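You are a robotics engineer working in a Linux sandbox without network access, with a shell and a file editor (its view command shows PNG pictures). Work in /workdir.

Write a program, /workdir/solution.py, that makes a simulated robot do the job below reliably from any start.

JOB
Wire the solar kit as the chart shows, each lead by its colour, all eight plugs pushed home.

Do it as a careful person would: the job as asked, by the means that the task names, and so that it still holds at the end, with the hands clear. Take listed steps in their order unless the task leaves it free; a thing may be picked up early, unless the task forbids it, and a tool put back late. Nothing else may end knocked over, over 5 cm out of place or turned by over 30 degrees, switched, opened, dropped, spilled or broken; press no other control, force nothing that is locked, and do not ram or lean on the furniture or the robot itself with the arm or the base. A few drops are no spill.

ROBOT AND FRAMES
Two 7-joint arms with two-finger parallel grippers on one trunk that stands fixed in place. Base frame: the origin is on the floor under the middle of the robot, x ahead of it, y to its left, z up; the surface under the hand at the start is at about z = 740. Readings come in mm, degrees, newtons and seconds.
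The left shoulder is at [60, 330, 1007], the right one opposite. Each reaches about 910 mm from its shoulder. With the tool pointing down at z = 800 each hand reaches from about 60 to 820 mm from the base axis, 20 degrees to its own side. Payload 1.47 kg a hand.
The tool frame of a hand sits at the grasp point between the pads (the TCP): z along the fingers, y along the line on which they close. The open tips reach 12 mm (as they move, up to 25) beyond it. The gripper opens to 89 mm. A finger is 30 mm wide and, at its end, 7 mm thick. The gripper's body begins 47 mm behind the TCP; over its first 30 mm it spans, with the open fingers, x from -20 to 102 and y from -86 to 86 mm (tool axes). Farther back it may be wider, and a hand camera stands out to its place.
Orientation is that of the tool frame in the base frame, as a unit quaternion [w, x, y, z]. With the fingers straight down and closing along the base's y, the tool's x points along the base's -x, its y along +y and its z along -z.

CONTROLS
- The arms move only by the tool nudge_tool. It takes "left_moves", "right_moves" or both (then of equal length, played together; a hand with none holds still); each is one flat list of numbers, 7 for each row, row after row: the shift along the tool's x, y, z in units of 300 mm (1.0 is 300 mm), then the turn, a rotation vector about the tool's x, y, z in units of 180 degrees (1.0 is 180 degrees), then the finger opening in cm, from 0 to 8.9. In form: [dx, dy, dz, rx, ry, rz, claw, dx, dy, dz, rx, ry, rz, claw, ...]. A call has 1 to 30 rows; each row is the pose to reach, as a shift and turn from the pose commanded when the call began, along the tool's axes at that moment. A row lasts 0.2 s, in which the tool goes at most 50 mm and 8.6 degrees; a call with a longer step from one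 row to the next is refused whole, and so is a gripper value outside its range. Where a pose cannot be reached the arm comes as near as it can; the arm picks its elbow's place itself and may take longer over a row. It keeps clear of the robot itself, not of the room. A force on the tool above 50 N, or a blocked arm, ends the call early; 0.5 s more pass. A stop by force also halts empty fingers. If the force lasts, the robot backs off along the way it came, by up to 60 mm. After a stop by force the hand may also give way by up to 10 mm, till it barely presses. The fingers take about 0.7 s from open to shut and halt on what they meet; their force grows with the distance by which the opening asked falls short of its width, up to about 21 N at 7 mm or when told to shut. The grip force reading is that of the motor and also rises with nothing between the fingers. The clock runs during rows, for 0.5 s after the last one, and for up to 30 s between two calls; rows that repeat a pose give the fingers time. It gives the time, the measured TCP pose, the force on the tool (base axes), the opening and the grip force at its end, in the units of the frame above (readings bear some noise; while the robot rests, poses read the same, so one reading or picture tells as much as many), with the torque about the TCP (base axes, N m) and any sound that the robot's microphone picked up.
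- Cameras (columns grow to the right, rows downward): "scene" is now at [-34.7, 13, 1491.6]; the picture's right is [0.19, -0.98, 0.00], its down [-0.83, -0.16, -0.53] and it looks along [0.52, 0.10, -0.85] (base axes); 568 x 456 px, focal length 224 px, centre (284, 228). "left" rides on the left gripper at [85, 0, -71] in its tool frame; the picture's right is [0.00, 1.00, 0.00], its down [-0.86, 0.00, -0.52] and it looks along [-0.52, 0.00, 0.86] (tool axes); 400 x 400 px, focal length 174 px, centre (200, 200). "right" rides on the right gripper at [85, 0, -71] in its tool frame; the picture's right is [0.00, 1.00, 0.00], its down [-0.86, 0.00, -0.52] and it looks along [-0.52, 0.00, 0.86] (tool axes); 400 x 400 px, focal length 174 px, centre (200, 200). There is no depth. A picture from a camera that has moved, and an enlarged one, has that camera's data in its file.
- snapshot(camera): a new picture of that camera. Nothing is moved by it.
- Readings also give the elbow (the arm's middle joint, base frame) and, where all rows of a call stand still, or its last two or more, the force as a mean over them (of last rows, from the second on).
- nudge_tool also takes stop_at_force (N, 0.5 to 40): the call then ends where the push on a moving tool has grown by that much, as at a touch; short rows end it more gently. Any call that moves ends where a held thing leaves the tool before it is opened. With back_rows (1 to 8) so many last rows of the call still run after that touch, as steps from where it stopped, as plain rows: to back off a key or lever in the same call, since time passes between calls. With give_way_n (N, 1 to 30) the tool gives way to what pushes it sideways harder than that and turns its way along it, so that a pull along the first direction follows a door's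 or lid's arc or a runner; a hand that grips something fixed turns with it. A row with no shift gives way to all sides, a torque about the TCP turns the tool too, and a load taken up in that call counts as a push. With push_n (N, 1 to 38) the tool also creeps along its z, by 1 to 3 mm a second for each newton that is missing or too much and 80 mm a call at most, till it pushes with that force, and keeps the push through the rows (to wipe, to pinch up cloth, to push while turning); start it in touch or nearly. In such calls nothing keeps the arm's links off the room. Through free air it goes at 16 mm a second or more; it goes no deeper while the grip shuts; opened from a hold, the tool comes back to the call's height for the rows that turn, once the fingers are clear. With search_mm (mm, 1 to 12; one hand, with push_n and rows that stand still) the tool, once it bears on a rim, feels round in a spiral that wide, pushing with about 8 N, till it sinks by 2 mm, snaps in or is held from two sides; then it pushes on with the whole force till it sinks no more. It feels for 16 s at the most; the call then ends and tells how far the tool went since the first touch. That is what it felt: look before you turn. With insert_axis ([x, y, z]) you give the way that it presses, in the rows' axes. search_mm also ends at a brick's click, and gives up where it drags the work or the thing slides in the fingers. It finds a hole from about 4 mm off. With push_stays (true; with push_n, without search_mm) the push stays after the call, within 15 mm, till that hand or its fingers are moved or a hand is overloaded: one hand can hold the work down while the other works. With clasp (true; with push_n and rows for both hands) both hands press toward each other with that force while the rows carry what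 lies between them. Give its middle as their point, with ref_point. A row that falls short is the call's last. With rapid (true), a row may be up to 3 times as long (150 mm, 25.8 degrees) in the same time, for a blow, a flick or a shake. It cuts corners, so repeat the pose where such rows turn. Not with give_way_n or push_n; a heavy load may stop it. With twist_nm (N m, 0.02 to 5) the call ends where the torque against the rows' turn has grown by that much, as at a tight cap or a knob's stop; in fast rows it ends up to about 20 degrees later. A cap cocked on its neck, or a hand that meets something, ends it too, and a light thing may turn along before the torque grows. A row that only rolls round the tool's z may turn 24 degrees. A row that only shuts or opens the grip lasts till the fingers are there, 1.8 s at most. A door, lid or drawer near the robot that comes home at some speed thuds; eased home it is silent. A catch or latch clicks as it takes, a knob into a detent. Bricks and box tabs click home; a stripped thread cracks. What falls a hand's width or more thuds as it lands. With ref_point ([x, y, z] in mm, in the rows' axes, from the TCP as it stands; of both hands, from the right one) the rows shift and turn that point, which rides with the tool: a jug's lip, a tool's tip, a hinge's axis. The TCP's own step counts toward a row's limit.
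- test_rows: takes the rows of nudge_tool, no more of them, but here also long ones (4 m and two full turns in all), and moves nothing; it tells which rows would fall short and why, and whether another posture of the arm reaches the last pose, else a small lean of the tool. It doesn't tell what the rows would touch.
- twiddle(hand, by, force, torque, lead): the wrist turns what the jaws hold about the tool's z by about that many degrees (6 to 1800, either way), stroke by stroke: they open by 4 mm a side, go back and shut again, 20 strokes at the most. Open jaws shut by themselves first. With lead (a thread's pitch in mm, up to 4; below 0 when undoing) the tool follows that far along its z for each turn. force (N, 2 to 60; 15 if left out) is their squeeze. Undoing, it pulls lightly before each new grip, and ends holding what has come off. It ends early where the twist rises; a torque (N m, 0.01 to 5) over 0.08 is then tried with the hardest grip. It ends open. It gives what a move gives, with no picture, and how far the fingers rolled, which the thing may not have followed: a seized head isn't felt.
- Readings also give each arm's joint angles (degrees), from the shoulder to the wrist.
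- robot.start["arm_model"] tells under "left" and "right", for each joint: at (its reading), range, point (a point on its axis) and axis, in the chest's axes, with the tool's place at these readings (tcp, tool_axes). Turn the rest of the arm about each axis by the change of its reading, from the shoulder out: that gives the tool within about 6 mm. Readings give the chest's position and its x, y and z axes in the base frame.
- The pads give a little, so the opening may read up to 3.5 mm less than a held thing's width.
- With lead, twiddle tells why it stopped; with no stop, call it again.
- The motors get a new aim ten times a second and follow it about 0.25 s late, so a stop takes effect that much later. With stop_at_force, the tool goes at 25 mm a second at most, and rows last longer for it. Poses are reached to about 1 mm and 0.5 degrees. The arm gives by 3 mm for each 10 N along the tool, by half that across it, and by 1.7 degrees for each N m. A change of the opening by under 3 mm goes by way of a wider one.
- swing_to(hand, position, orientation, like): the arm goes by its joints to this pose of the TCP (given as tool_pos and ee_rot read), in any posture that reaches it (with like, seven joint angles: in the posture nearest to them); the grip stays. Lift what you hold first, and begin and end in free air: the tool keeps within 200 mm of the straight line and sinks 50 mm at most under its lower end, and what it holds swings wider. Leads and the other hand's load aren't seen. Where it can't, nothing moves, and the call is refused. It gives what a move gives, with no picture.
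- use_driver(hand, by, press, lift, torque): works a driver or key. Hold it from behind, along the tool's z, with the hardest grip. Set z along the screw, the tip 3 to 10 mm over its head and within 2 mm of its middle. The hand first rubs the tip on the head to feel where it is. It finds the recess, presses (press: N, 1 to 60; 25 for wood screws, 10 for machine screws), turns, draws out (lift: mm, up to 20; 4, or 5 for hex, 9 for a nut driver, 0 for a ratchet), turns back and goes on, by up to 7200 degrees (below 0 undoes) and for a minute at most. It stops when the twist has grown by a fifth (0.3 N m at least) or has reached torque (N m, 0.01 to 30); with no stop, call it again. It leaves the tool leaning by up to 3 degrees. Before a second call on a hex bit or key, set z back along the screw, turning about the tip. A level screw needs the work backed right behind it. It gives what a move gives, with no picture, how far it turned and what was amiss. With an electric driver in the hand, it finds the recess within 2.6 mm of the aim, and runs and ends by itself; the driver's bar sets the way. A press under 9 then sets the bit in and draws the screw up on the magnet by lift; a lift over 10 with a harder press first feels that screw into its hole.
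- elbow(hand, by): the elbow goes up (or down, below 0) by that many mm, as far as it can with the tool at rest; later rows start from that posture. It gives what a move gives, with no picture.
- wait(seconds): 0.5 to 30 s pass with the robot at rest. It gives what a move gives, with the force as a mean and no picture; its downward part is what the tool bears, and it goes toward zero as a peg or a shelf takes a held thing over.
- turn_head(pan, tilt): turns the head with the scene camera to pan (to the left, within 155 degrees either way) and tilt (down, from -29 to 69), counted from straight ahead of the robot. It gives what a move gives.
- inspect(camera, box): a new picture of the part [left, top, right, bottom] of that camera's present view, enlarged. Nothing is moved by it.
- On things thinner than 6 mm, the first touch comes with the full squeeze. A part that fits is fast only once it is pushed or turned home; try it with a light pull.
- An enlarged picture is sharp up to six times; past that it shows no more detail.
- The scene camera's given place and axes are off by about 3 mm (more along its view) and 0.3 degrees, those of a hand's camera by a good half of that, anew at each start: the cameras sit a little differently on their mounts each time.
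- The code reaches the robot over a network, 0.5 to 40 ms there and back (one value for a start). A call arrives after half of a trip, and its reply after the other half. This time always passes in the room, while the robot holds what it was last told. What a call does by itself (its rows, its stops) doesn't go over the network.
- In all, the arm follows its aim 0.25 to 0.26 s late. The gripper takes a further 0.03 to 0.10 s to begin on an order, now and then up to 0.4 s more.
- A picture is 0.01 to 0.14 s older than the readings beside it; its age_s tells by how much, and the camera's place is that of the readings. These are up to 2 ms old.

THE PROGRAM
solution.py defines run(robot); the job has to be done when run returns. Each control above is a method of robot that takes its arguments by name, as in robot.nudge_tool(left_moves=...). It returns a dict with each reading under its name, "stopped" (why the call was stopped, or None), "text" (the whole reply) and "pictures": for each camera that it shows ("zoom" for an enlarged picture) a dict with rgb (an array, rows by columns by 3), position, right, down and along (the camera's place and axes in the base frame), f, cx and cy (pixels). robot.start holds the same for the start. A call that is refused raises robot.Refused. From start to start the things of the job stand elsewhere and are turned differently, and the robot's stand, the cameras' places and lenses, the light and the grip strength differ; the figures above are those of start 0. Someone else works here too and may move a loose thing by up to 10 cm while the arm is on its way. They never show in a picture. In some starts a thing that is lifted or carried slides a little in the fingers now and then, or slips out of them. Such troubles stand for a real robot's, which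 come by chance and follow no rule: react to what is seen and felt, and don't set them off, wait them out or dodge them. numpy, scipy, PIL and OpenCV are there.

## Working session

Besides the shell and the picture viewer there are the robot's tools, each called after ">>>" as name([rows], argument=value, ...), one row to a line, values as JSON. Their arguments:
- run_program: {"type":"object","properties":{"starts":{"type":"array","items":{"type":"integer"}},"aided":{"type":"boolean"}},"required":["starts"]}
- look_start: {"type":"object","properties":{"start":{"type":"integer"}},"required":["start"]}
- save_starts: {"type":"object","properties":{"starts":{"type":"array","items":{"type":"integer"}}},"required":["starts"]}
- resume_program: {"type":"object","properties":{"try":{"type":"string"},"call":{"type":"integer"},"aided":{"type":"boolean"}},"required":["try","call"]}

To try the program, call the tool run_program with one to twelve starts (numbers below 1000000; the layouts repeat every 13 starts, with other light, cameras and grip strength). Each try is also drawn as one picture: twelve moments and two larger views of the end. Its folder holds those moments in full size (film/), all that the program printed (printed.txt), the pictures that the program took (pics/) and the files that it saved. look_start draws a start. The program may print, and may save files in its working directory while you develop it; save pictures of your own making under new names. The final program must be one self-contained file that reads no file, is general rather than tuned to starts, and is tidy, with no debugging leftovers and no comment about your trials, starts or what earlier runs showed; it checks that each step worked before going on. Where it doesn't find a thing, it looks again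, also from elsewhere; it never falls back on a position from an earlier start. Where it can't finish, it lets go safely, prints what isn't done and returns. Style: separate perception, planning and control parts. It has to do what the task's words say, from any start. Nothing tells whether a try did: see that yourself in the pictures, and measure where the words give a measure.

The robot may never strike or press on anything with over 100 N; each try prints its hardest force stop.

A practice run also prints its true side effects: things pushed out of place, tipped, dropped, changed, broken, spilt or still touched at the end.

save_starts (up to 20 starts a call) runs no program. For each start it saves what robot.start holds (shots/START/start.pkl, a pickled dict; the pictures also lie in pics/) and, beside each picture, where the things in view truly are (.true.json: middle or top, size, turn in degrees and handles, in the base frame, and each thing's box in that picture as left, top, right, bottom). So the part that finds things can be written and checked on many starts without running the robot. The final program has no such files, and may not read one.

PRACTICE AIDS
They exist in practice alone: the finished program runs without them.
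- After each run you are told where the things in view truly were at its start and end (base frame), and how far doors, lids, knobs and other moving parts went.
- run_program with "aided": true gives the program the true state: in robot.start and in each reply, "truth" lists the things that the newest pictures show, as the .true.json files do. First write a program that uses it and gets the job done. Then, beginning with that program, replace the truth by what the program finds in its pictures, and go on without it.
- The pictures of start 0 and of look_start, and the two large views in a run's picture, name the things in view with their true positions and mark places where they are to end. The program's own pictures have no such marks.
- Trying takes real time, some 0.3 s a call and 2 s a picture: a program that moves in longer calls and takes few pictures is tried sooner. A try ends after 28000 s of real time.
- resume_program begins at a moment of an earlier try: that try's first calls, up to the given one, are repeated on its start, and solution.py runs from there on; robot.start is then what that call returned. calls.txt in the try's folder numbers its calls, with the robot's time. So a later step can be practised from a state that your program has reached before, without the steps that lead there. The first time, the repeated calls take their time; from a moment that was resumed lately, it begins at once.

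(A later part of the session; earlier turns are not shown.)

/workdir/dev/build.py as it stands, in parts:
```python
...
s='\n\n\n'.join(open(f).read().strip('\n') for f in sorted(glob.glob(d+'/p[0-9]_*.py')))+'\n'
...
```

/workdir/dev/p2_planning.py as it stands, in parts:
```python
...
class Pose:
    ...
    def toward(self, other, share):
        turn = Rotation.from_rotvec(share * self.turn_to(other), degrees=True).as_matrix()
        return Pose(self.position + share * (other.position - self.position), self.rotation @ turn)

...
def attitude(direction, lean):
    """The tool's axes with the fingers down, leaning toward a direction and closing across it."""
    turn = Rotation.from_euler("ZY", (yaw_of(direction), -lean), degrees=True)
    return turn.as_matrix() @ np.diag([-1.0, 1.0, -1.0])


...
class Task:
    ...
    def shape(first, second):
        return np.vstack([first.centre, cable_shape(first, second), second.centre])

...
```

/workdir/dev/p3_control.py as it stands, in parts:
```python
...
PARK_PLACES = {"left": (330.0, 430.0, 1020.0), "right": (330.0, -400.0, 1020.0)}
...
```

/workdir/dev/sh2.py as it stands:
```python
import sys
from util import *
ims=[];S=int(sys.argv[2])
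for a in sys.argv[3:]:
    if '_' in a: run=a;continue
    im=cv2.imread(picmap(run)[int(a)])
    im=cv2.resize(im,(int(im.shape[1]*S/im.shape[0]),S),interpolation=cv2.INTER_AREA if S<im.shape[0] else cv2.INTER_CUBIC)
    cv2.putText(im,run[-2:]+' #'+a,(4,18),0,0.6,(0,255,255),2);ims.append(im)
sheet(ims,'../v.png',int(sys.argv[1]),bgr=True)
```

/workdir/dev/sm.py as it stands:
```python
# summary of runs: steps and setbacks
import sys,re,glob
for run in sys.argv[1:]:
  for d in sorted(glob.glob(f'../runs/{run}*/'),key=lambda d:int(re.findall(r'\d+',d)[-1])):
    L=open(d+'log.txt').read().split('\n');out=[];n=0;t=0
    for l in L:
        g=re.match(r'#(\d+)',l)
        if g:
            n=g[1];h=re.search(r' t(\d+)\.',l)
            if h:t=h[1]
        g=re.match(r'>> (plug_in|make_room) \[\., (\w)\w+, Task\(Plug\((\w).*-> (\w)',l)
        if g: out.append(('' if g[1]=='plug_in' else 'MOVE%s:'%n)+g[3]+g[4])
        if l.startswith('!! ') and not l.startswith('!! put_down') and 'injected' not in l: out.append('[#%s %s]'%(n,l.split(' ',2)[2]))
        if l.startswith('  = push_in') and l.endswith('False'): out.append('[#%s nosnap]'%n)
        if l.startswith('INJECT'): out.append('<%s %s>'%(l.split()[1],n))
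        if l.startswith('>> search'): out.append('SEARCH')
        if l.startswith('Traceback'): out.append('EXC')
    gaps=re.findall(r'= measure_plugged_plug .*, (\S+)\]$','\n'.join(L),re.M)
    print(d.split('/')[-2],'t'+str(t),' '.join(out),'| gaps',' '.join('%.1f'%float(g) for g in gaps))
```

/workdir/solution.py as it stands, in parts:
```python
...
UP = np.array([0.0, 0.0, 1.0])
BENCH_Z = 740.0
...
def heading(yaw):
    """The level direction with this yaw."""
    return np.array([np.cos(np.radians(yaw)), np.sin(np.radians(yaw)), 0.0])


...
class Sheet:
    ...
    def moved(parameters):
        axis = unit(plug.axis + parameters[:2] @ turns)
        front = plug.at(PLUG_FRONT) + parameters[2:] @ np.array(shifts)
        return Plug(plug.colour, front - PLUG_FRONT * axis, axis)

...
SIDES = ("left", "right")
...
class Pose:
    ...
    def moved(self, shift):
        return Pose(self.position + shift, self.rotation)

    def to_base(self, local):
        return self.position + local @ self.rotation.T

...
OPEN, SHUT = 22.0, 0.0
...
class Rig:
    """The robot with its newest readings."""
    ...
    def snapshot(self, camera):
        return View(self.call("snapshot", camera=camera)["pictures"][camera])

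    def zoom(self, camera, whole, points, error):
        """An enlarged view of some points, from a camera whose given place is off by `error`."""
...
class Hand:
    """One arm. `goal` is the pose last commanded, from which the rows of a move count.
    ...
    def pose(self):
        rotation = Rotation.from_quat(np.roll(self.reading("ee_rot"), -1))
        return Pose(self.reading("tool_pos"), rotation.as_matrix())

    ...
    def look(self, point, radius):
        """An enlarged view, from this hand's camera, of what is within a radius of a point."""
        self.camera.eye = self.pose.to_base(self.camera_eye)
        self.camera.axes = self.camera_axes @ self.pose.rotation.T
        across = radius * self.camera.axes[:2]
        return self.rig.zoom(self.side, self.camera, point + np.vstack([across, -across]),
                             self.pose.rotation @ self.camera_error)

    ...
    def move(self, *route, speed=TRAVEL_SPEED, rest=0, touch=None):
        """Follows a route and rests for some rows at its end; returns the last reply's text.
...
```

```bash
cd /workdir/dev; sed -n 274,280p ../runs/021_start864768/calls.txt | cut -c1-300; echo ...; sed -n 417,423p ../runs/021_start864768/calls.txt | cut -c1-300; cat dbg.py; cat build.py; python sh2.py 3 520 021_start864768 267 280 279 409 422 421
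```

```text
274 343.5 s nudge_tool
275 347.1 s nudge_tool
276 348.2 s nudge_tool
277 352.3 s nudge_tool
278 354.1 s swing_to
279 354.1 s inspect
280 354.1 s inspect
...
417 529.6 s nudge_tool
418 534.7 s nudge_tool
419 535.8 s nudge_tool
420 539.0 s nudge_tool
421 539.0 s inspect
422 539.0 s inspect
423 539.1 s inspect


# ---- DEBUG ----
import functools as _ft, traceback as _tb, json as _json
np.set_printoptions(precision=1, suppress=True, linewidth=250)
_LOG = open('log.txt', 'w'); _N = [0]
def _log(*a):
    _LOG.write(' '.join(str(x) for x in a) + '\n'); _LOG.flush()
def _fmt(v):
    if isinstance(v, Plug): return 'Plug(%s %s yaw %.1f pitch %.1f)' % (v.colour, v.centre, yaw_of(v.axis), np.degrees(np.arcsin(v.axis[2])))
    if isinstance(v, Task): return 'Task(%s -> %s)' % (_fmt(v.plug), v.socket.label)
    if isinstance(v, Socket): return 'Socket(%s %s %s)' % (v.label, v.position, v.seen_by)
    if isinstance(v, Hand): return v.side
    if isinstance(v, Pose): return 'Pose(%s)' % v.position
    if isinstance(v, (list, tuple)): return '[' + ', '.join(_fmt(x) for x in v) + ']'
    if isinstance(v, (float, np.floating)): return '%.3f' % v
    if isinstance(v, (np.ndarray, bool, np.bool_, int, str, type(None))): return str(v)
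    return '.'
def _trace(f, enter=False):
    @_ft.wraps(f)
    def g(*a, **k):
        if enter: _log('>>', f.__name__, _fmt(a))
        try: r = f(*a, **k)
        except Setback as e:
            _log('!!', f.__name__, e); raise
        if not enter: _log('  =', f.__name__, _fmt(a), '->', _fmt(r))
        return r
    return g
for _n in 'fit_plug measure_lying_plug measure_held_plug measure_plugged_plug triangulate_socket push_in pin_is_caught'.split():
    if _n != 'crowding' and _n != 'clears_devices': globals()[_n] = _trace(globals()[_n])
_can = lies_free
def lies_free(b, p):
    r = _can(b, p)
    if not r: _log('  = no room', _fmt(p))
    return r
_sh = shifts
def shifts(*a):
    r = _sh(*a); _log('  = shifts', len(r), ' | '.join('%.0f %s %s->%s' % (s.cost, 'lift' if s.widths is PLUG_WIDTHS else 'tow', s.grip.position[:2], s.route[-1].position[:2]) for s in r[:3])); return r
_oc = order_costs
def order_costs(b, t, k):
    r = _oc(b, t, k); _log('  = order', ' '.join('%s:%.1f' % (x.socket.label, c) for x, c in zip(t, r))); return r
for _n in 'plug_in secure make_room put_down search work'.split():
    setattr(Wiring, _n, _trace(getattr(Wiring, _n), True))
_survey = Wiring.survey
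def _s(self):
    _survey(self); _log('  filled', ' '.join(s.label for s in self.kit.sockets if s.filled))
Wiring.survey = _s
_call = Rig.call
def _c(self, control, **a):
    r = _call(self, control, **a); _N[0] += 1
    side = a.get('hand') or next((s for s in SIDES if s + '_moves' in a), None)
    if control == 'test_rows': _log('#%d test' % _N[0], side, r['text'][:200].replace('\n', ' '))
    elif side:
        extra = [l for l in r['text'].split('\n') if not l.startswith(('left_', 'right_', 'clock', 'chest', 'head')) and 'joints allow' not in l and 'stops so far' not in l]
        _log('#%d' % _N[0], control[:5], side[0], 't%.1f' % r['clock'], 'n%d' % (len(a.get(side + '_moves', [])) // 7), np.array(r[side + '_tool_pos']), 'F', np.array(r[side + '_ft_force']), 'w', r[side + '_width'], r[side + '_grasp_force'], 'J', np.round(r[side + '_joint angles']).astype(int), r['stopped'] or '', extra or '')
    else:
        _log('#%d' % _N[0], control, a.get('camera', ''))
        if r.get('truth'):
            _log('      truth', '; '.join('%s %s y%s t%s' % (t['name'][:1], t['centre'], t['yaw'] + 90, t.get('tilt')) for t in r['truth'] if 'plug' in t['name']))
    return r
Rig.call = _c
_run = run
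def run(robot):
    try: _run(robot)
    except Exception:
        _log(_tb.format_exc()); raise
    print('clock', robot.wait(seconds=0.5)['clock'])
import glob,sys,os
d=os.path.dirname(os.path.abspath(__file__))
s='\n\n\n'.join(open(f).read().strip('\n') for f in sorted(glob.glob(d+'/p[0-9]_*.py')))+'\n'
for x in sys.argv[1:]: s+=open(d+'/'+x+'.py').read()
compile(s,'solution.py','exec')
open(d+'/../solution.py','w').write(s)
print(len(s.split('\n')),'lines')
```

View /workdir/v.png

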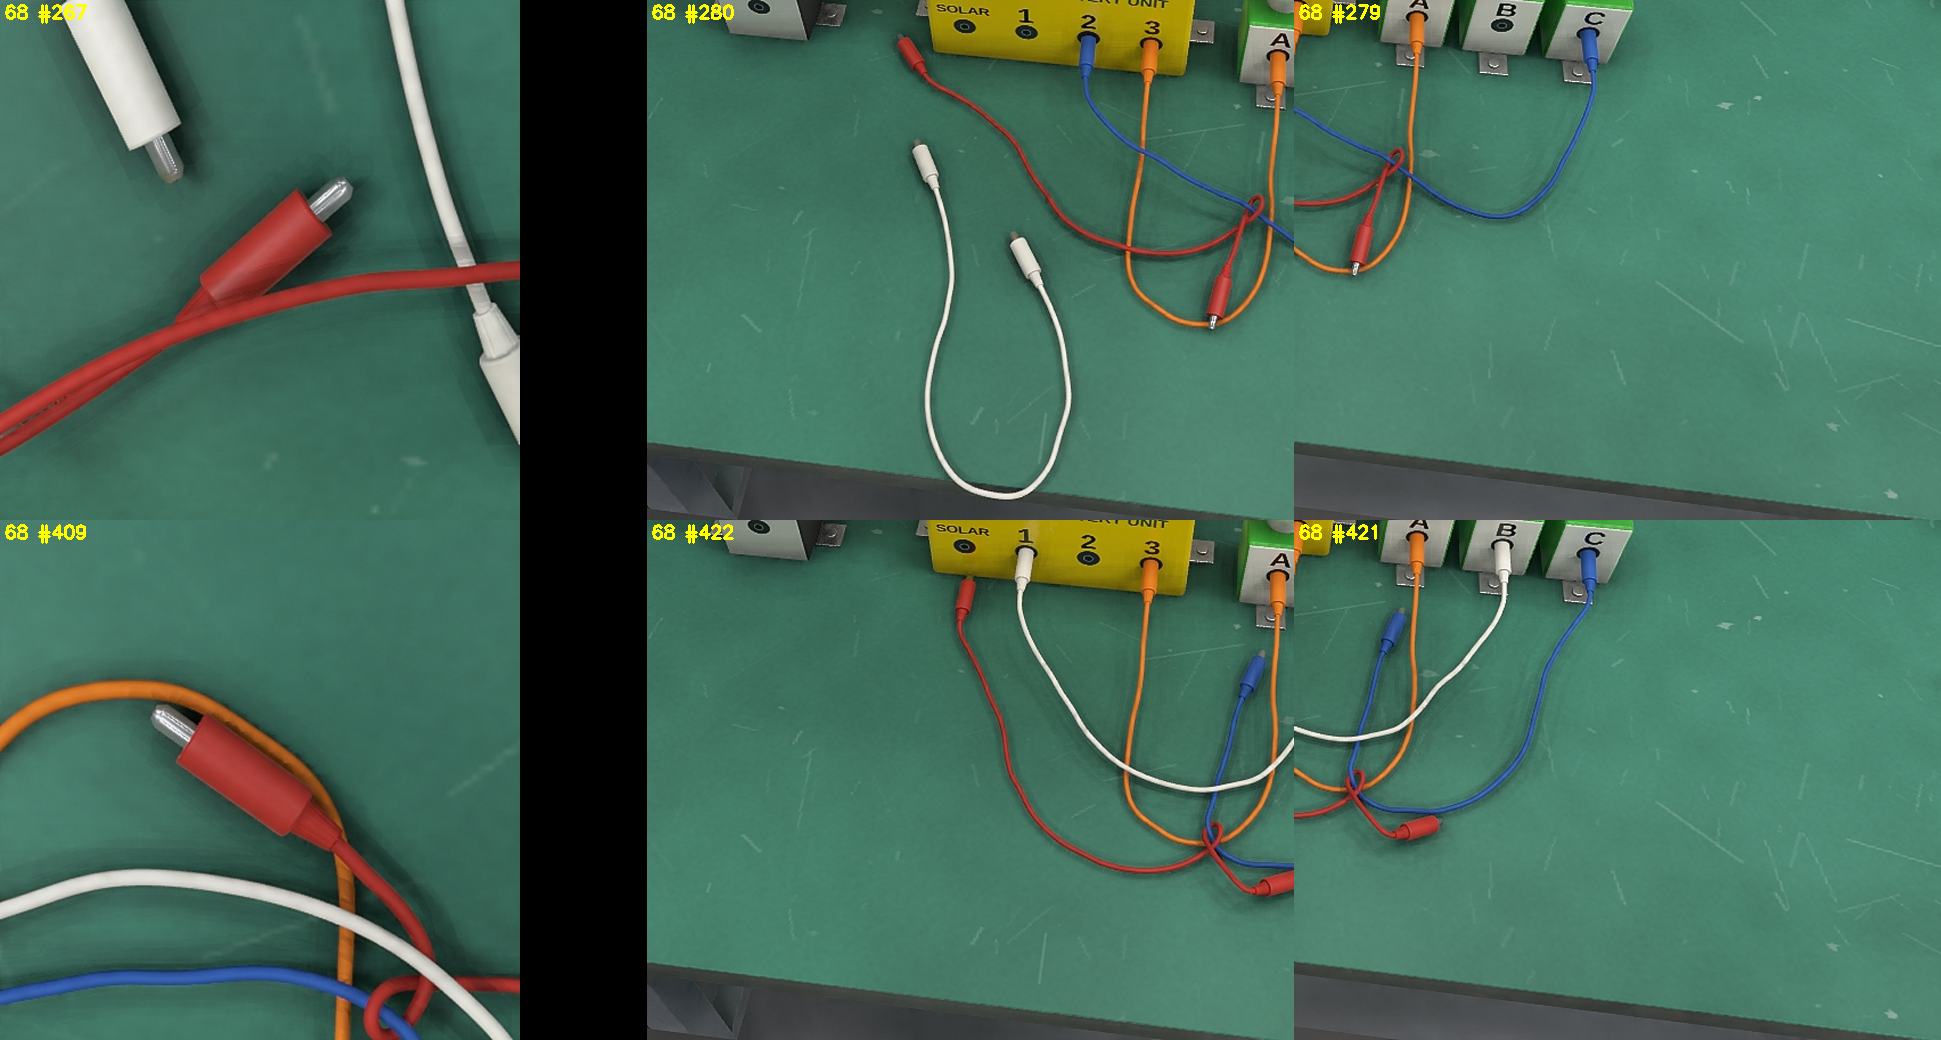

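```bash
cd /workdir/dev; cp ../solution.py old/sol_021_dbg.py; mkdir -p old/v021; cp p?_*.py old/v021/
cat > rise.py <<'EOF'


def run(robot):
    rig = Rig(robot)
    if not rig.readings.get('pictures') or 'right' not in rig.readings['pictures']:
        rig.readings['pictures'] = {}
    pics = {s: robot.snapshot(camera=s)['pictures'][s] for s in SIDES}
    rig.readings['pictures'] = pics
    hand = Hand(rig, 'right'); hand.opening = OPEN
    head = rig.snapshot('scene')
    def see(tag):
        v = hand.look(hand.pose.to_base(np.array([0,0,15.])), 70)
        cv2.imwrite('h_%s.png' % tag, cv2.cvtColor(np.asarray(rig.readings['pictures']['zoom']['rgb']), cv2.COLOR_RGB2BGR))
        p = hand.pose.position
        rig.zoom('scene', head, [p + d for d in ([100,100,-30],[-100,-100,-30],[100,-100,60],[-100,100,60])], np.zeros(3))
        cv2.imwrite('s_%s.png' % tag, cv2.cvtColor(np.asarray(rig.readings['pictures']['zoom']['rgb']), cv2.COLOR_RGB2BGR))
        print(tag, hand.pose.position, hand.force, hand.width)
    see('0')
    rise = BENCH_Z + 130 - hand.goal.position[2]
    hand.move(hand.goal.moved(rise * UP - 0.2 * rise * heading(0)), rest=3)
    see('1')
    hand.move(hand.goal.moved(np.array([0, -50, 30.])), rest=3)
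    see('2')
EOF
python build.py rise
```

```text
1659 lines
```

>>> resume_program(try="021_start864768", call=276)

```text
start 864768: the program ran to its end; ended at 352 s after 11 calls; force stops 0; side effects: none; picture: runs/022_start864768/film.png
truly, at the start (base frame, mm): red lead middle [261.0, 261.0, 743.0]; red plug middle [388.0, 315.0, 746.0], turned -88.0 degrees; red plug middle [378.0, 217.0, 746.0], turned -89.0 degrees; white lead middle [348.0, 70.0, 742.0]; white plug middle [430.0, 175.0, 746.0], turned -60.0 degrees; white plug middle [479.0, 87.0, 746.0], turned -60.0 degrees; blue lead middle [274.0, 145.0, 744.0]; blue plug middle [405.0, 124.0, 746.0], turned -120.0 degrees; blue plug middle [353.0, 39.0, 746.0], turned -122.0 degrees; orange lead middle [263.0, -132.0, 742.0]; orange plug middle [378.0, -66.0, 746.0], turned -82.0 degrees; orange plug middle [391.0, -165.0, 746.0], turned -82.0 degrees
truly, at the end (base frame, mm): red lead middle [431.0, 154.0, 757.0]; red plug middle [523.0, 329.0, 782.0], turned -86.0 degrees; red plug middle [390.0, 93.0, 747.0], turned 17.0 degrees; white lead middle [282.0, 102.0, 742.0]; white plug middle [429.0, 174.0, 746.0], turned -60.0 degrees; white plug middle [360.0, 85.0, 746.0], turned -57.0 degrees; blue lead middle [426.0, -80.0, 761.0]; blue plug middle [524.0, 59.0, 782.0], turned -88.0 degrees; blue plug middle [524.0, -230.0, 782.0], turned -90.0 degrees; orange lead middle [405.0, -37.0, 756.0]; orange plug middle [524.0, 10.0, 782.0], turned -90.0 degrees; orange plug middle [524.0, -90.0, 782.0], turned -90.0 degrees; electric cross screwdriver middle [422.0, 850.0, 899.0], turned -90.0 degrees
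0 [414.1  25.8 769.2] [0.3 0.5 0.6] 21.9
1 [393.3  24.6 871.1] [-0.1 -0.6 -0.9] 22.1
2 [393.5 -26.1 900.1] [-0.9  0.7 -0.2] 22.1
```

```bash
cd /workdir/dev; cat > sheet.py <<'EOF'
import sys,cv2,numpy as np
cols=int(sys.argv[1]); size=int(sys.argv[2]); ims=[]
for f in sys.argv[3:]:
    im=cv2.imread(f); s=size/max(im.shape[:2]); im=cv2.resize(im,None,fx=s,fy=s,interpolation=cv2.INTER_AREA)
    c=np.zeros((size,size,3),np.uint8); c[:im.shape[0],:im.shape[1]]=im[:size,:size]; cv2.putText(c,f.split('/')[-1],(3,16),0,.55,(0,255,255),2); ims.append(c)
while len(ims)%cols: ims.append(np.zeros_like(ims[0]))
cv2.imwrite('/workdir/v.png',np.vstack([np.hstack(ims[i:i+cols]) for i in range(0,len(ims),cols)]))
EOF
R=../runs/022_start864768; python sheet.py 3 520 $R/h_0.png $R/h_1.png $R/h_2.png $R/s_0.png $R/s_1.png $R/s_2.png
```

```text
(no output)
```

View /workdir/v.png

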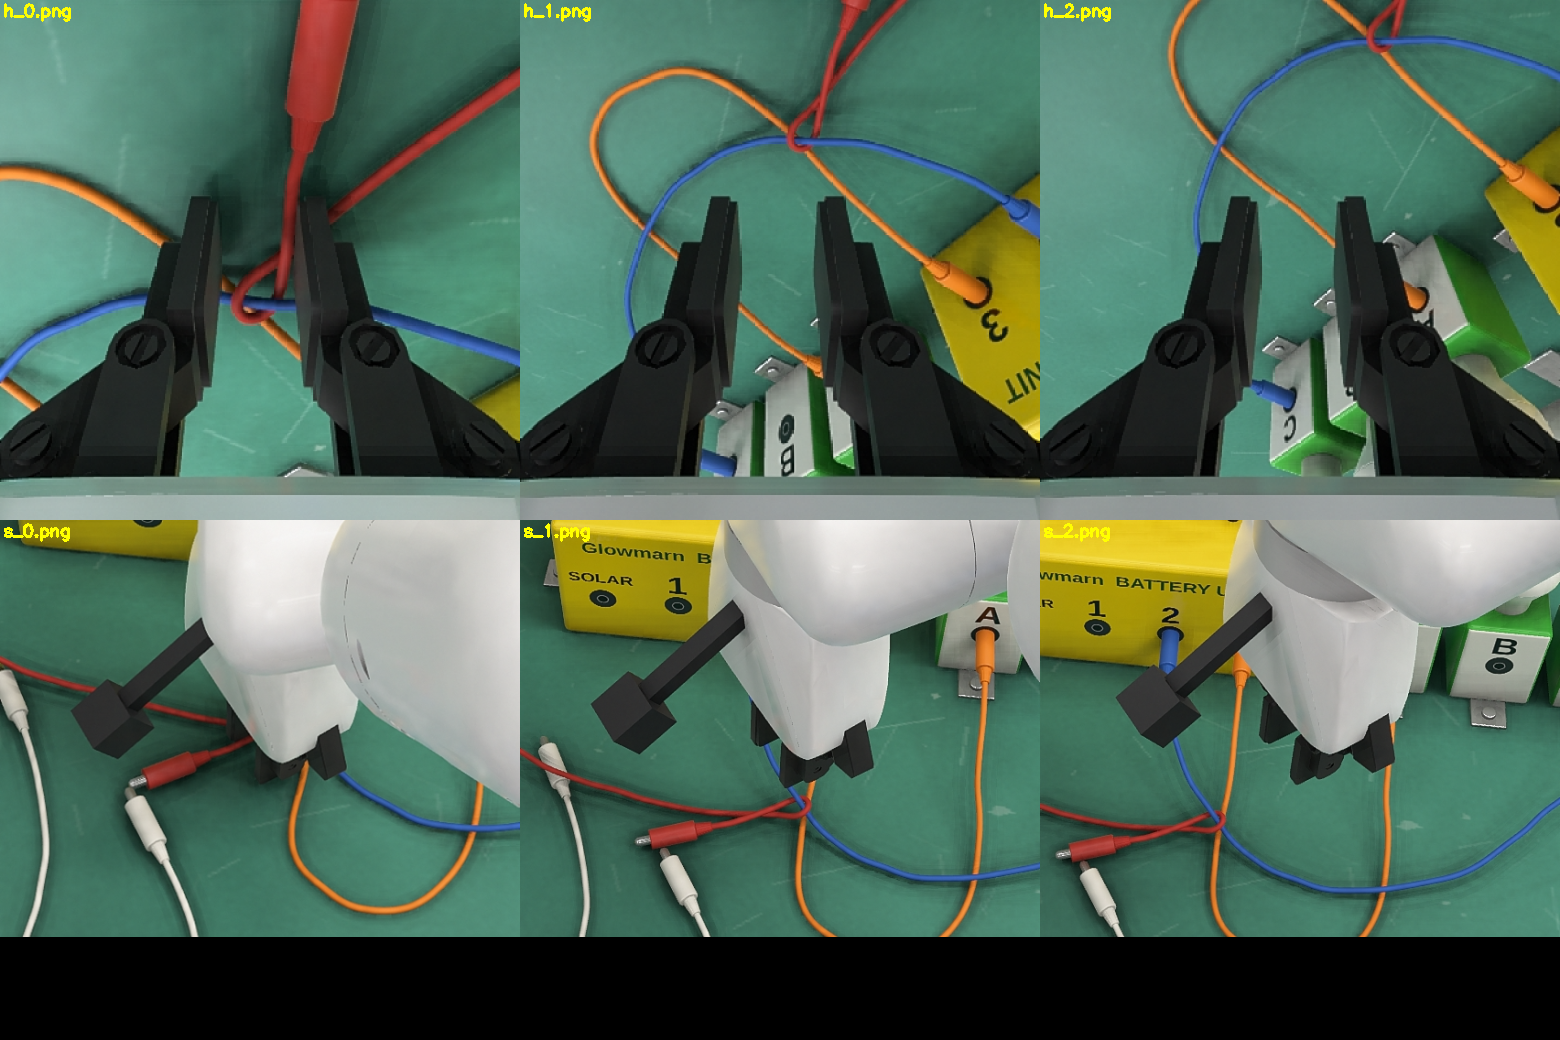

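```bash
cd /workdir/dev; python - <<'EOF'
s=open('rise.py').read()
i=s.index("    see('0')")
s=s[:i]+'''    see('0')
    place = Pose(np.array(PARK_PLACES['right']), attitude(heading(0), 0))
    rise = BENCH_Z + 130 - hand.goal.position[2]
    up = hand.goal.moved(rise * UP - 0.2 * rise * heading(0))
    print(hand.move(up, up.toward(place, 0.2))[-300:])
    see('1')
    print(hand.move(up.toward(place, 0.5))[-100:])
    see('2')
    print(hand.move(place)[-100:])
'''
open('rise.py','w').write(s)
EOF
python build.py rise; ls ../runs/021_start864768/film; grep -n "#27[4-8] " ../runs/021_start864768/log.txt | cut -c1-250
```

```text
1662 lines
00_0s.png
01_21s.png
02_60s.png
03_88s.png
04_132s.png
05_175s.png
06_244s.png
07_301s.png
08_427s.png
09_528s.png
10_694s.png
11_756s.png
401:#274 nudge r t343.5 n2 [427.6  69.5 767.9] F [-3.2 -2.3  9. ] w 2.9 5.5 J [  86   40  -43  109   37   46 -104]  
402:#275 nudge r t347.1 n4 [414.6  25.9 770.4] F [1.1 1.5 2. ] w 2.9 5.2 J [  89   34  -46  119   37   42 -107]  
403:#276 nudge r t348.2 n2 [414.2  25.8 769.5] F [ 0.7 -0.1  0.1] w 21.4 0.1 J [  89   34  -46  120   37   41 -107]  
404:#277 nudge r t352.3 n14 [ 329.6 -401.7 1021.3] F [ 0.2 -0.4  0.1] w 22.1 0.1 J [  66  -74  -44  137  -44  105 -143]  ['heard: pop']
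405:#278 swing r t354.1 n0 [ 330.2 -399.9 1020.4] F [-0.3  0.  -0.5] w 22.1 0.1 J [  53  -63  -42  139  -37   95 -153]  
```

>>> resume_program(try="021_start864768", call=276)

```text
start 864768: the program ran to its end; ended at 354 s after 12 calls; force stops 0; side effects: none; picture: runs/023_start864768/film.png
truly, at the start (base frame, mm): red lead middle [261.0, 261.0, 743.0]; red plug middle [388.0, 315.0, 746.0], turned -88.0 degrees; red plug middle [378.0, 217.0, 746.0], turned -89.0 degrees; white lead middle [348.0, 70.0, 742.0]; white plug middle [430.0, 175.0, 746.0], turned -60.0 degrees; white plug middle [479.0, 87.0, 746.0], turned -60.0 degrees; blue lead middle [274.0, 145.0, 744.0]; blue plug middle [405.0, 124.0, 746.0], turned -120.0 degrees; blue plug middle [353.0, 39.0, 746.0], turned -122.0 degrees; orange lead middle [263.0, -132.0, 742.0]; orange plug middle [378.0, -66.0, 746.0], turned -82.0 degrees; orange plug middle [391.0, -165.0, 746.0], turned -82.0 degrees
truly, at the end (base frame, mm): red lead middle [437.0, 152.0, 757.0]; red plug middle [523.0, 329.0, 782.0], turned -86.0 degrees; red plug middle [390.0, 86.0, 747.0], turned 25.0 degrees; white lead middle [282.0, 102.0, 742.0]; white plug middle [429.0, 174.0, 746.0], turned -60.0 degrees; white plug middle [360.0, 86.0, 746.0], turned -57.0 degrees; blue lead middle [425.0, -83.0, 761.0]; blue plug middle [524.0, 60.0, 781.0], turned -90.0 degrees; blue plug middle [524.0, -230.0, 782.0], turned -90.0 degrees; orange lead middle [405.0, -38.0, 756.0]; orange plug middle [524.0, 10.0, 782.0], turned -90.0 degrees; orange plug middle [524.0, -90.0, 782.0], turned -90.0 degrees; lantern cell middle [333.0, -530.0, 769.0], turned -90.0 degrees; lantern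 cell middle [333.0, -575.0, 769.0], turned -90.0 degrees; lamp tower middle [463.0, -540.0, 760.0], turned -90.0 degrees; lantern cell middle [333.0, -620.0, 769.0], turned -90.0 degrees
0 [414.1  25.8 769.2] [0.3 0.5 0.6] 21.9
angles: [108.9, -12.9, -67.1, 133.6, -14.7, 52.2, -85.8]
right_elbow: [119.9, -356.1, 1297.6]
right joints allow a turn about the tool's z of: [270.0, -120.0]
chest position: [-0.2, 0.1, 1007.0]
chest axes: [[1.0, 0.0, 0.0001], [0.0, 1.0, -0.0001], [-0.0001, 0.0001, 1.0]]
head pan, tilt: [7.0, 50.0]
1 [380.8 -60.1 901.8] [ 1.2  0.  -0.2] 21.8
 1007.0]
chest axes: [[1.0, 0.0, 0.0], [0.0, 1.0, 0.0], [0.0, 0.0, 1.0]]
head pan, tilt: [7.0, 50.0]
2 [ 360.3 -187.3  945.1] [ 0.8  0.  -0.5] 21.8
]
chest axes: [[1.0, -0.0001, 0.0], [0.0001, 1.0, 0.0], [0.0, 0.0, 1.0]]
head pan, tilt: [7.0, 50.0]
```

```bash
cd /workdir/dev; python - <<'EOF'
s=open('rise.py').read()
i=s.index("    see('0')")
s=s[:i]+'''    place = Pose(np.array(PARK_PLACES['right']), attitude(heading(0), 0))
    rise = BENCH_Z + 130 - hand.goal.position[2]
    up = hand.goal.moved(rise * UP - 0.2 * rise * heading(0))
    print([l for l in hand.move(up, place).split('\\n') if 'heard' in l])
'''
open('rise.py','w').write(s)
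EOF
python build.py rise
```

```text
1657 lines
```

>>> resume_program(try="021_start864768", call=276)

```text
start 864768: the program ran to its end; ended at 352 s after 4 calls; force stops 0; side effects: none; picture: runs/024_start864768/film.png
truly, at the start (base frame, mm): red lead middle [261.0, 261.0, 743.0]; red plug middle [388.0, 315.0, 746.0], turned -88.0 degrees; red plug middle [378.0, 217.0, 746.0], turned -89.0 degrees; white lead middle [348.0, 70.0, 742.0]; white plug middle [430.0, 175.0, 746.0], turned -60.0 degrees; white plug middle [479.0, 87.0, 746.0], turned -60.0 degrees; blue lead middle [274.0, 145.0, 744.0]; blue plug middle [405.0, 124.0, 746.0], turned -120.0 degrees; blue plug middle [353.0, 39.0, 746.0], turned -122.0 degrees; orange lead middle [263.0, -132.0, 742.0]; orange plug middle [378.0, -66.0, 746.0], turned -82.0 degrees; orange plug middle [391.0, -165.0, 746.0], turned -82.0 degrees
truly, at the end (base frame, mm): red lead middle [424.0, 159.0, 758.0]; red plug middle [523.0, 329.0, 782.0], turned -86.0 degrees; red plug middle [373.0, 92.0, 758.0], turned 32.0 degrees; white lead middle [282.0, 102.0, 742.0]; white plug middle [429.0, 173.0, 746.0], turned -61.0 degrees; white plug middle [359.0, 89.0, 746.0], turned -56.0 degrees; blue lead middle [426.0, -77.0, 762.0]; blue plug middle [524.0, 59.0, 782.0], turned -87.0 degrees; blue plug middle [524.0, -230.0, 782.0], turned -90.0 degrees; orange lead middle [405.0, -38.0, 756.0]; orange plug middle [524.0, 10.0, 782.0], turned -90.0 degrees; orange plug middle [524.0, -90.0, 782.0], turned -90.0 degrees; lantern cell middle [333.0, -530.0, 769.0], turned -90.0 degrees; lantern cell middle [333.0, -575.0, 769.0], turned -90.0 degrees; lamp tower middle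 [463.0, -540.0, 760.0], turned -90.0 degrees; lantern cell middle [333.0, -620.0, 769.0], turned -90.0 degrees
[]
```

>>> resume_program(try="021_start864768", call=419)

```text
start 864768: the program ran to its end; ended at 534 s after 4 calls; force stops 0; side effects: none; picture: runs/025_start864768/film.png
truly, at the start (base frame, mm): red lead middle [261.0, 261.0, 743.0]; red plug middle [388.0, 315.0, 746.0], turned -88.0 degrees; red plug middle [378.0, 217.0, 746.0], turned -89.0 degrees; white lead middle [348.0, 70.0, 742.0]; white plug middle [430.0, 175.0, 746.0], turned -60.0 degrees; white plug middle [479.0, 87.0, 746.0], turned -60.0 degrees; blue lead middle [274.0, 145.0, 744.0]; blue plug middle [405.0, 124.0, 746.0], turned -120.0 degrees; blue plug middle [353.0, 39.0, 746.0], turned -122.0 degrees; orange lead middle [263.0, -132.0, 742.0]; orange plug middle [378.0, -66.0, 746.0], turned -82.0 degrees; orange plug middle [391.0, -165.0, 746.0], turned -82.0 degrees
truly, at the end (base frame, mm): red lead middle [358.0, 86.0, 748.0]; red plug middle [406.0, 169.0, 746.0], turned -89.0 degrees; red plug middle [349.0, 93.0, 747.0], turned -110.0 degrees; white lead middle [421.0, -33.0, 761.0]; white plug middle [524.0, 110.0, 782.0], turned -89.0 degrees; white plug middle [524.0, -160.0, 782.0], turned -90.0 degrees; blue lead middle [430.0, -68.0, 761.0]; blue plug middle [521.0, 60.0, 782.0], turned -90.0 degrees; blue plug middle [524.0, -230.0, 782.0], turned -91.0 degrees; orange lead middle [406.0, -34.0, 755.0]; orange plug middle [524.0, 10.0, 782.0], turned -90.0 degrees; orange plug middle [524.0, -90.0, 782.0], turned -90.0 degrees; lantern cell middle [333.0, -530.0, 769.0], turned -90.0 degrees; lantern cell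 middle [333.0, -575.0, 769.0], turned -90.0 degrees; lamp tower middle [463.0, -540.0, 760.0], turned -90.0 degrees; lantern cell middle [333.0, -620.0, 769.0], turned -90.0 degrees
[]
```

```bash
cd /workdir/dev; grep -n -B3 "filled" ../runs/021_start864768/log.txt | grep -E "inspect|filled" | awk '{print $1,$2,$3,$4,$5,$6,$7}' | sed 's/^[0-9]*[-:]//' | paste - - - - | head -9 | cut -c1-150; grep -E "order|>> plug_in" ../runs/021_start864768/log.txt | head -12
```

```text
#39 inspect scene    	#40 inspect scene    	#41 inspect scene    	 filled     
#76 inspect scene    	#77 inspect scene    	#78 inspect scene    	 filled 3    
#115 inspect scene    	#116 inspect scene    	#117 inspect scene    	 filled 3 A   
#155 inspect scene    	#156 inspect scene    	#157 inspect scene    	 filled 3 A C  
#192 inspect scene    	#193 inspect scene    	#194 inspect scene    	 filled 2 3 A C 
#229 inspect scene    	#230 inspect scene    	#231 inspect scene    	 filled PANEL 2 3 A C
#247 inspect scene    	#248 inspect scene    	#249 inspect scene    	 filled PANEL 2 3 A C
#262 inspect scene    	#263 inspect scene    	#264 inspect scene    	 filled PANEL 2 3 A C
#279 inspect scene    	#280 inspect scene    	#281 inspect scene    	 filled 2 3 A C 
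  = order PANEL:5.7 SOLAR:6.4 1:7.5 B:6.3 2:7.6 C:6.6 3:5.1 A:7.9
>> plug_in [., right, Task(Plug(orange [376.4 -66.  746. ] yaw 7.5 pitch 0.0) -> 3)]
  = order PANEL:5.6 SOLAR:6.5 1:7.8 B:6.1 2:7.6 C:6.1 A:5.0
>> plug_in [., right, Task(Plug(orange [ 392.6 -164.   746. ] yaw -15.0 pitch 0.0) -> A)]
  = order PANEL:5.4 SOLAR:6.3 1:7.4 B:5.1 2:7.3 C:5.0
>> plug_in [., right, Task(Plug(blue [350.2  39.9 746. ] yaw -30.0 pitch 0.0) -> C)]
  = order PANEL:3.7 SOLAR:5.5 1:7.1 B:4.3 2:3.6
>> plug_in [., left, Task(Plug(blue [424.1 126.1 746. ] yaw 22.5 pitch 0.0) -> 2)]
  = order PANEL:2.9 SOLAR:3.7 1:5.5 B:3.6
>> plug_in [., left, Task(Plug(red [383.7 308.  746. ] yaw 67.5 pitch 0.0) -> PANEL)]
  = order SOLAR:3.8 1:7.4 B:5.6
  = order SOLAR:4.5 1:6.0 B:4.3
```

```bash
cd /workdir/dev; python sh2.py 3 620 021_start864768 116 156 193 230 248 263
```

```text
(no output)
```

View /workdir/v.png

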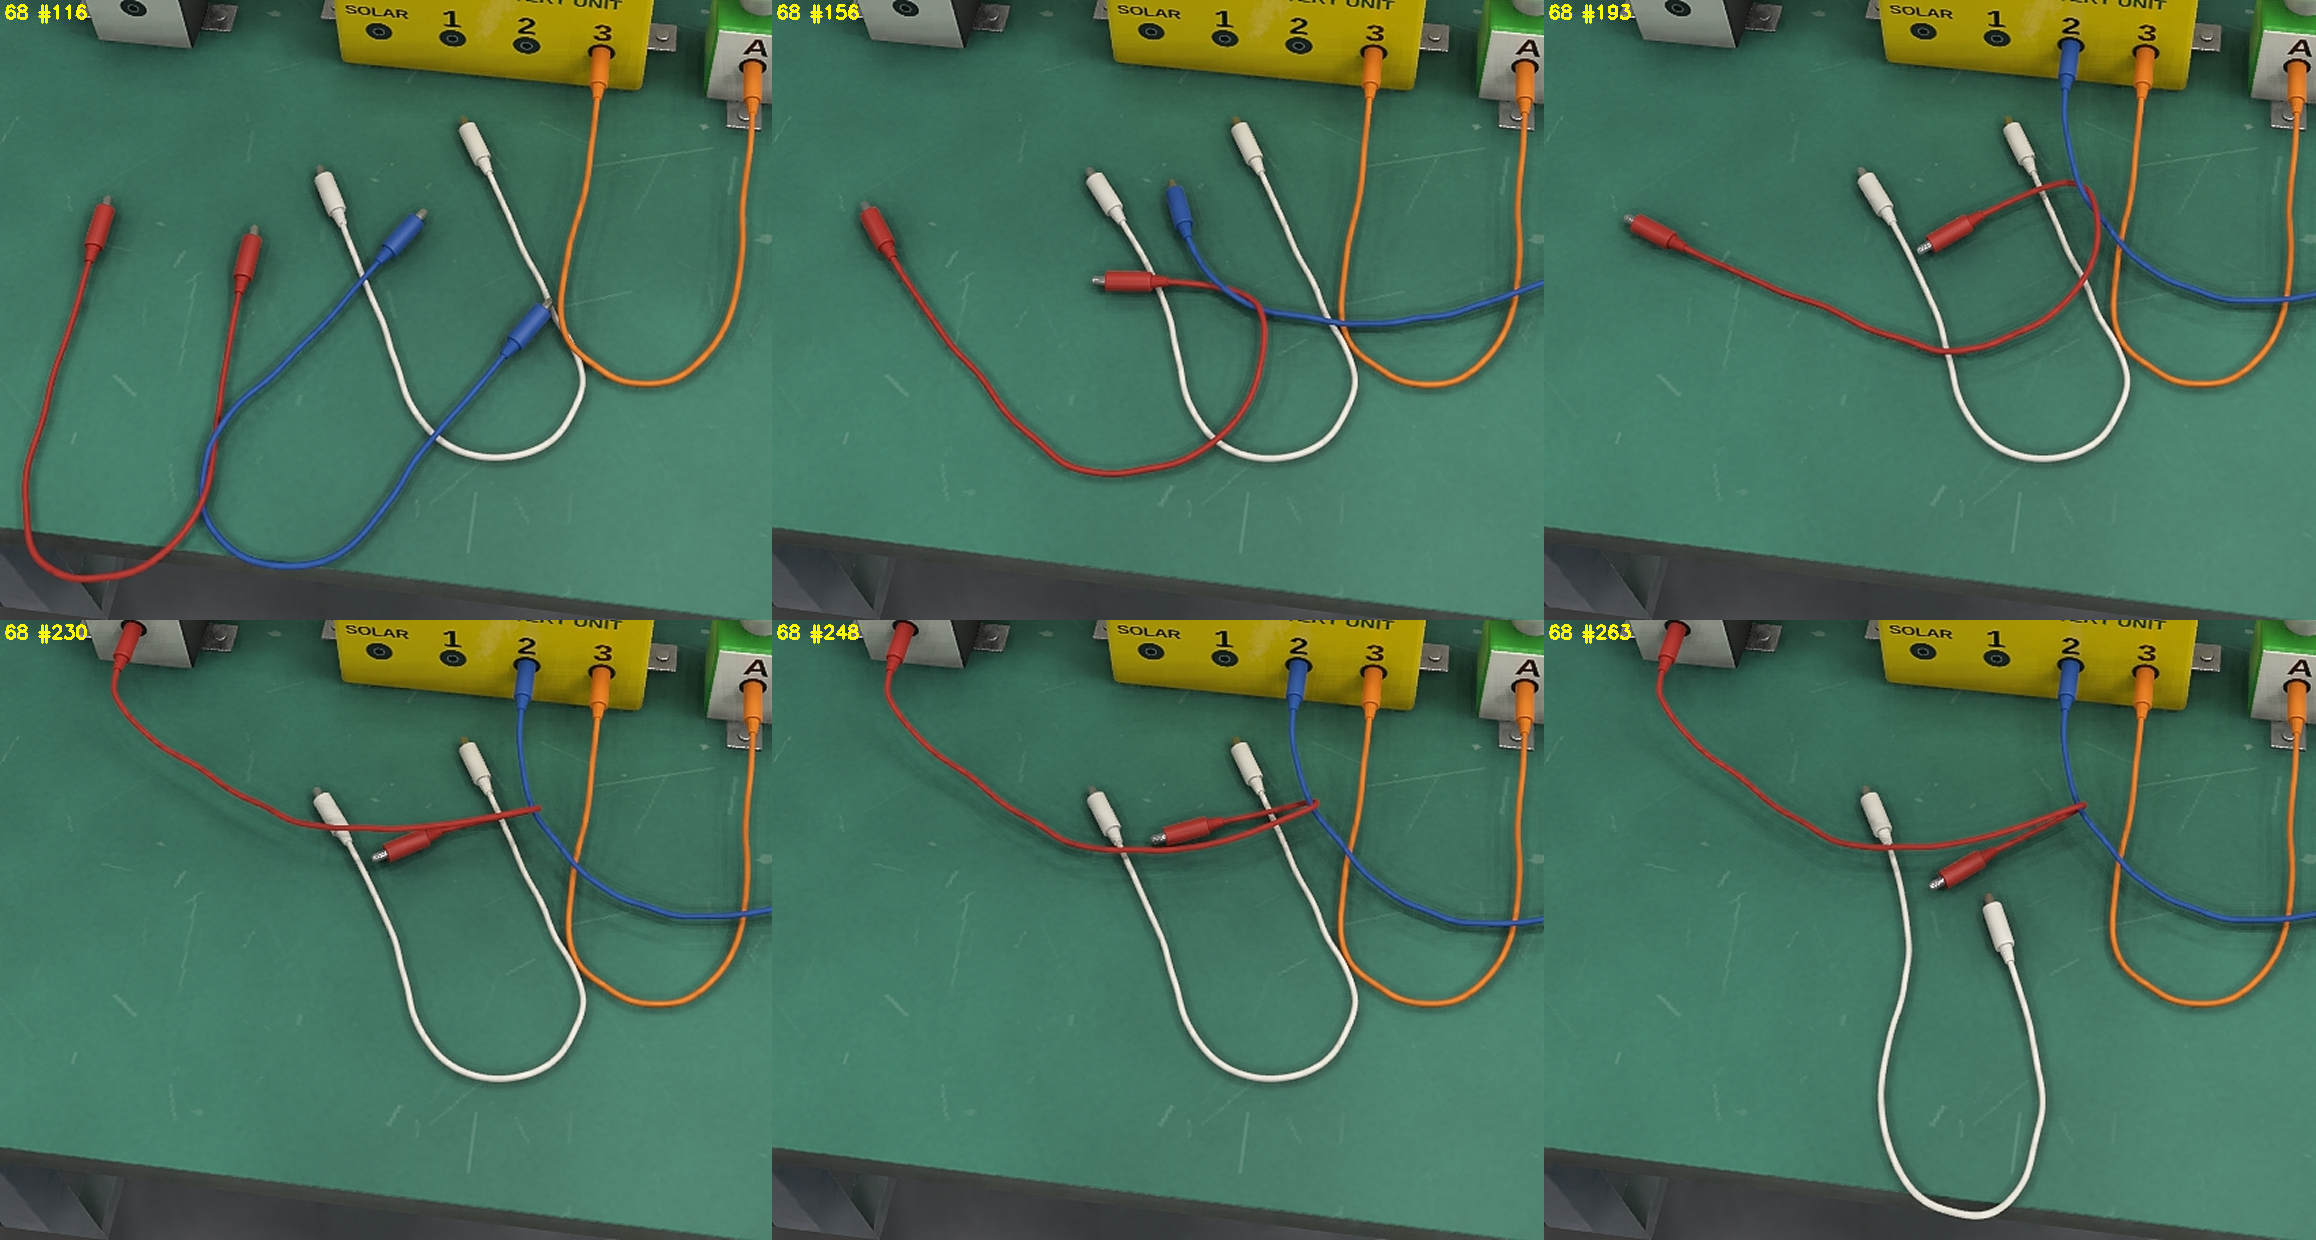

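```bash
cd /workdir/dev; for r in 010 013 014 015 017 018 019 020 021; do python sm.py $r 2>/dev/null; done | python -c "
import sys,re
rows=[]
for l in sys.stdin:
    m=re.match(r'(\d+)_start(\d+) (.*)',l)
    if m: rows.append((int(m[2])%13,m[1],m[2],re.sub(r'\| gaps.*','',re.sub(r'\[#\d+ ([^\]]{0,18})[^\]]*\]',r'[\1]',re.sub(r'MOVE\d+:','M',m[3])))))
for r in sorted(rows):
    if r[1] in ('013','014','015','021'): print(r[0],r[1],r[3][:170])
"
```

```text
0 013 t739 w1 oA o3 rP rS bC wB [nosnap] [the white plug mis] b2 wB MbC [the right hand can] Mo3 [the right hand can] MbC [the left hand can'] Mo3 [the left hand can'] MbC [the
0 014 t445 o3 oA wB w1 bC [there is no room f] rS rP b2 MbC bC 
0 015 t430 o3 oA w1 wB b2 bC [the blue plug has ] bC rS rP 
0 021 t444 w1 o3 oA wB b2 bC rS rP 
1 013 t424 o3 bC w1 oA wB [the right hand sto] b2 rP rS MwB MwB wB [nosnap] 
1 014 t483 o3 bC oA b2 wB [the right hand sto] rS rP wB w1 [there is no room f] w1 [there is no room f] Mw1 w1 
1 015 t526 o3 oA bC wB [the right hand sto] Mb2 b2 rS rP wB w1 [there is no room f] w1 [there is no room f] Mw1 Mw1 Mw1 w1 
1 021 t510 o3 bC oA wB [the right hand sto] Mb2 [the fingers closed] b2 rS rP wB w1 [there is no room f] w1 [there is no room f] Mw1 w1 
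2 013 t389 wB b2 rP bC w1 oA MrS rS Mo3 o3 
2 014 t811 o3 oA w1 wB b2 rS rP MbC [the left hand stop] MbC [the right hand sto] MbC [the left hand stop] MbC [the right hand sto] MbC [the left hand stop] MbC [the right hand
2 015 t447 o3 oA rS rP MbC b2 bC w1 MwB wB 
2 021 t491 o3 oA rS rP MbC [the right hand sto] w1 wB b2 MbC bC [nosnap] 
3 013 t352 wB b2 oA bC w1 rS rP o3 
3 014 t433 bC wB Mb2 [the left hand stop] b2 w1 o3 oA rS rP 
3 015 t448 bC rS rP wB Mb2 b2 w1 o3 oA [the orange plug ha] oA 
3 021 t468 bC wB Mb2 b2 w1 rS rP o3 oA 
4 013 t386 w1 o3 oA wB rS rP MbC b2 MbC bC 
4 014 t461 o3 oA w1 wB rP rS MbC [something is under] MbC MbC bC b2 
4 015 t406 o3 oA bC w1 wB b2 rS rP 
4 021 t475 o3 oA bC w1 wB rP rS Mb2 Mb2 b2 
5 013 t364 w1 b2 o3 bC wB oA rS rP 
5 014 t422 b2 o3 bC oA wB Mw1 w1 rS rP 
5 021 t468 b2 o3 bC oA wB Mw1 w1 rS rP 
6 013 t376 w1 rP b2 o3 bC oA wB MrS rS 
6 014 t429 b2 o3 bC oA wB w1 rP MrS rS 
6 015 t425 rP rS b2 o3 bC oA wB Mw1 w1 
6 021 t481 rP rS b2 o3 bC oA wB Mw1 w1 [nosnap] 
7 013 t349 rP rS w1 b2 o3 wB bC oA 
7 015 t486 rP [nosnap] rS [nosnap] b2 [nosnap] o3 bC oA wB Mw1 [the fingers closed] Mw1 w1 
7 021 t443 rS rP b2 o3 bC oA wB Mw1 w1 
8 013 t453 o3 oA wB w1 rP rS MbC bC Mb2 Mb2 Mb2 b2 [nosnap] 
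8 014 t545 o3 oA wB w1 rP rS MbC bC Mb2 [the right hand can] Mb2 [the left hand can'] Mb2 [the right hand can] Mb2 [the left hand can'] Mb2 [the right hand can] Mb2 [the left h
8 015 t570 o3 oA bC b2 rP MrS MwB wB w1 MrS rS [the red plug has s] MrS rS [nosnap] [nosnap] 
8 021 t755 o3 oA bC b2 rP MrS [the left hand stop] MwB MrS wB w1 MrP rP MrS [the right hand sto] MrP Mb2 b2 rP rS [the left hand stop] [the left hand stop] 
9 013 t741 b2 bC w1 oA o3 rS rP MwB MwB MwB MwB MwB MwB MwB [the fingers closed] MwB MwB MwB MwB MwB MwB [something is under] MwB MwB [the fingers closed] MwB [the fingers clos
9 014 t461 b2 bC [nosnap] o3 [nosnap] oA wB w1 rS rP 
9 015 t414 b2 bC o3 oA wB w1 rS rP 
9 021 t434 b2 bC o3 oA wB w1 rS rP 
10 013 t437 w1 oA o3 bC rP rS b2 MwB [the fingers closed] MwB MwB wB [nosnap] 
10 014 t402 o3 oA w1 bC wB b2 rP rS 
10 015 t407 o3 oA w1 bC wB b2 rP rS 
10 021 t457 o3 oA bC w1 b2 wB rP rS 
11 013 t351 w1 b2 o3 bC wB rS rP oA 
11 014 t410 w1 b2 o3 bC wB oA rS [the left hand stop] rP rS 
11 015 t392 w1 b2 o3 bC oA wB rS rP 
11 021 t435 w1 b2 o3 bC oA wB rS rP 
12 014 t546 b2 bC o3 [there is no room f] rP wB Mw1 w1 MrS rS Mo3 Mo3 [the left hand stop] Mo3 o3 oA [nosnap] 
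12 015 t453 b2 bC o3 oA rP wB MrS rS Mw1 w1 
```

```bash
cd /workdir/dev; python build.py dbg; python -c "import random; random.seed(9); print([13*random.randrange(10,70000)+k for k in [8]*7+[2,2,12,12,0]])"
```

```text
1703 lines
[789069, 636228, 455307, 236192, 317312, 11097, 576623, 856832, 790272, 137838, 569295, 69810]
```

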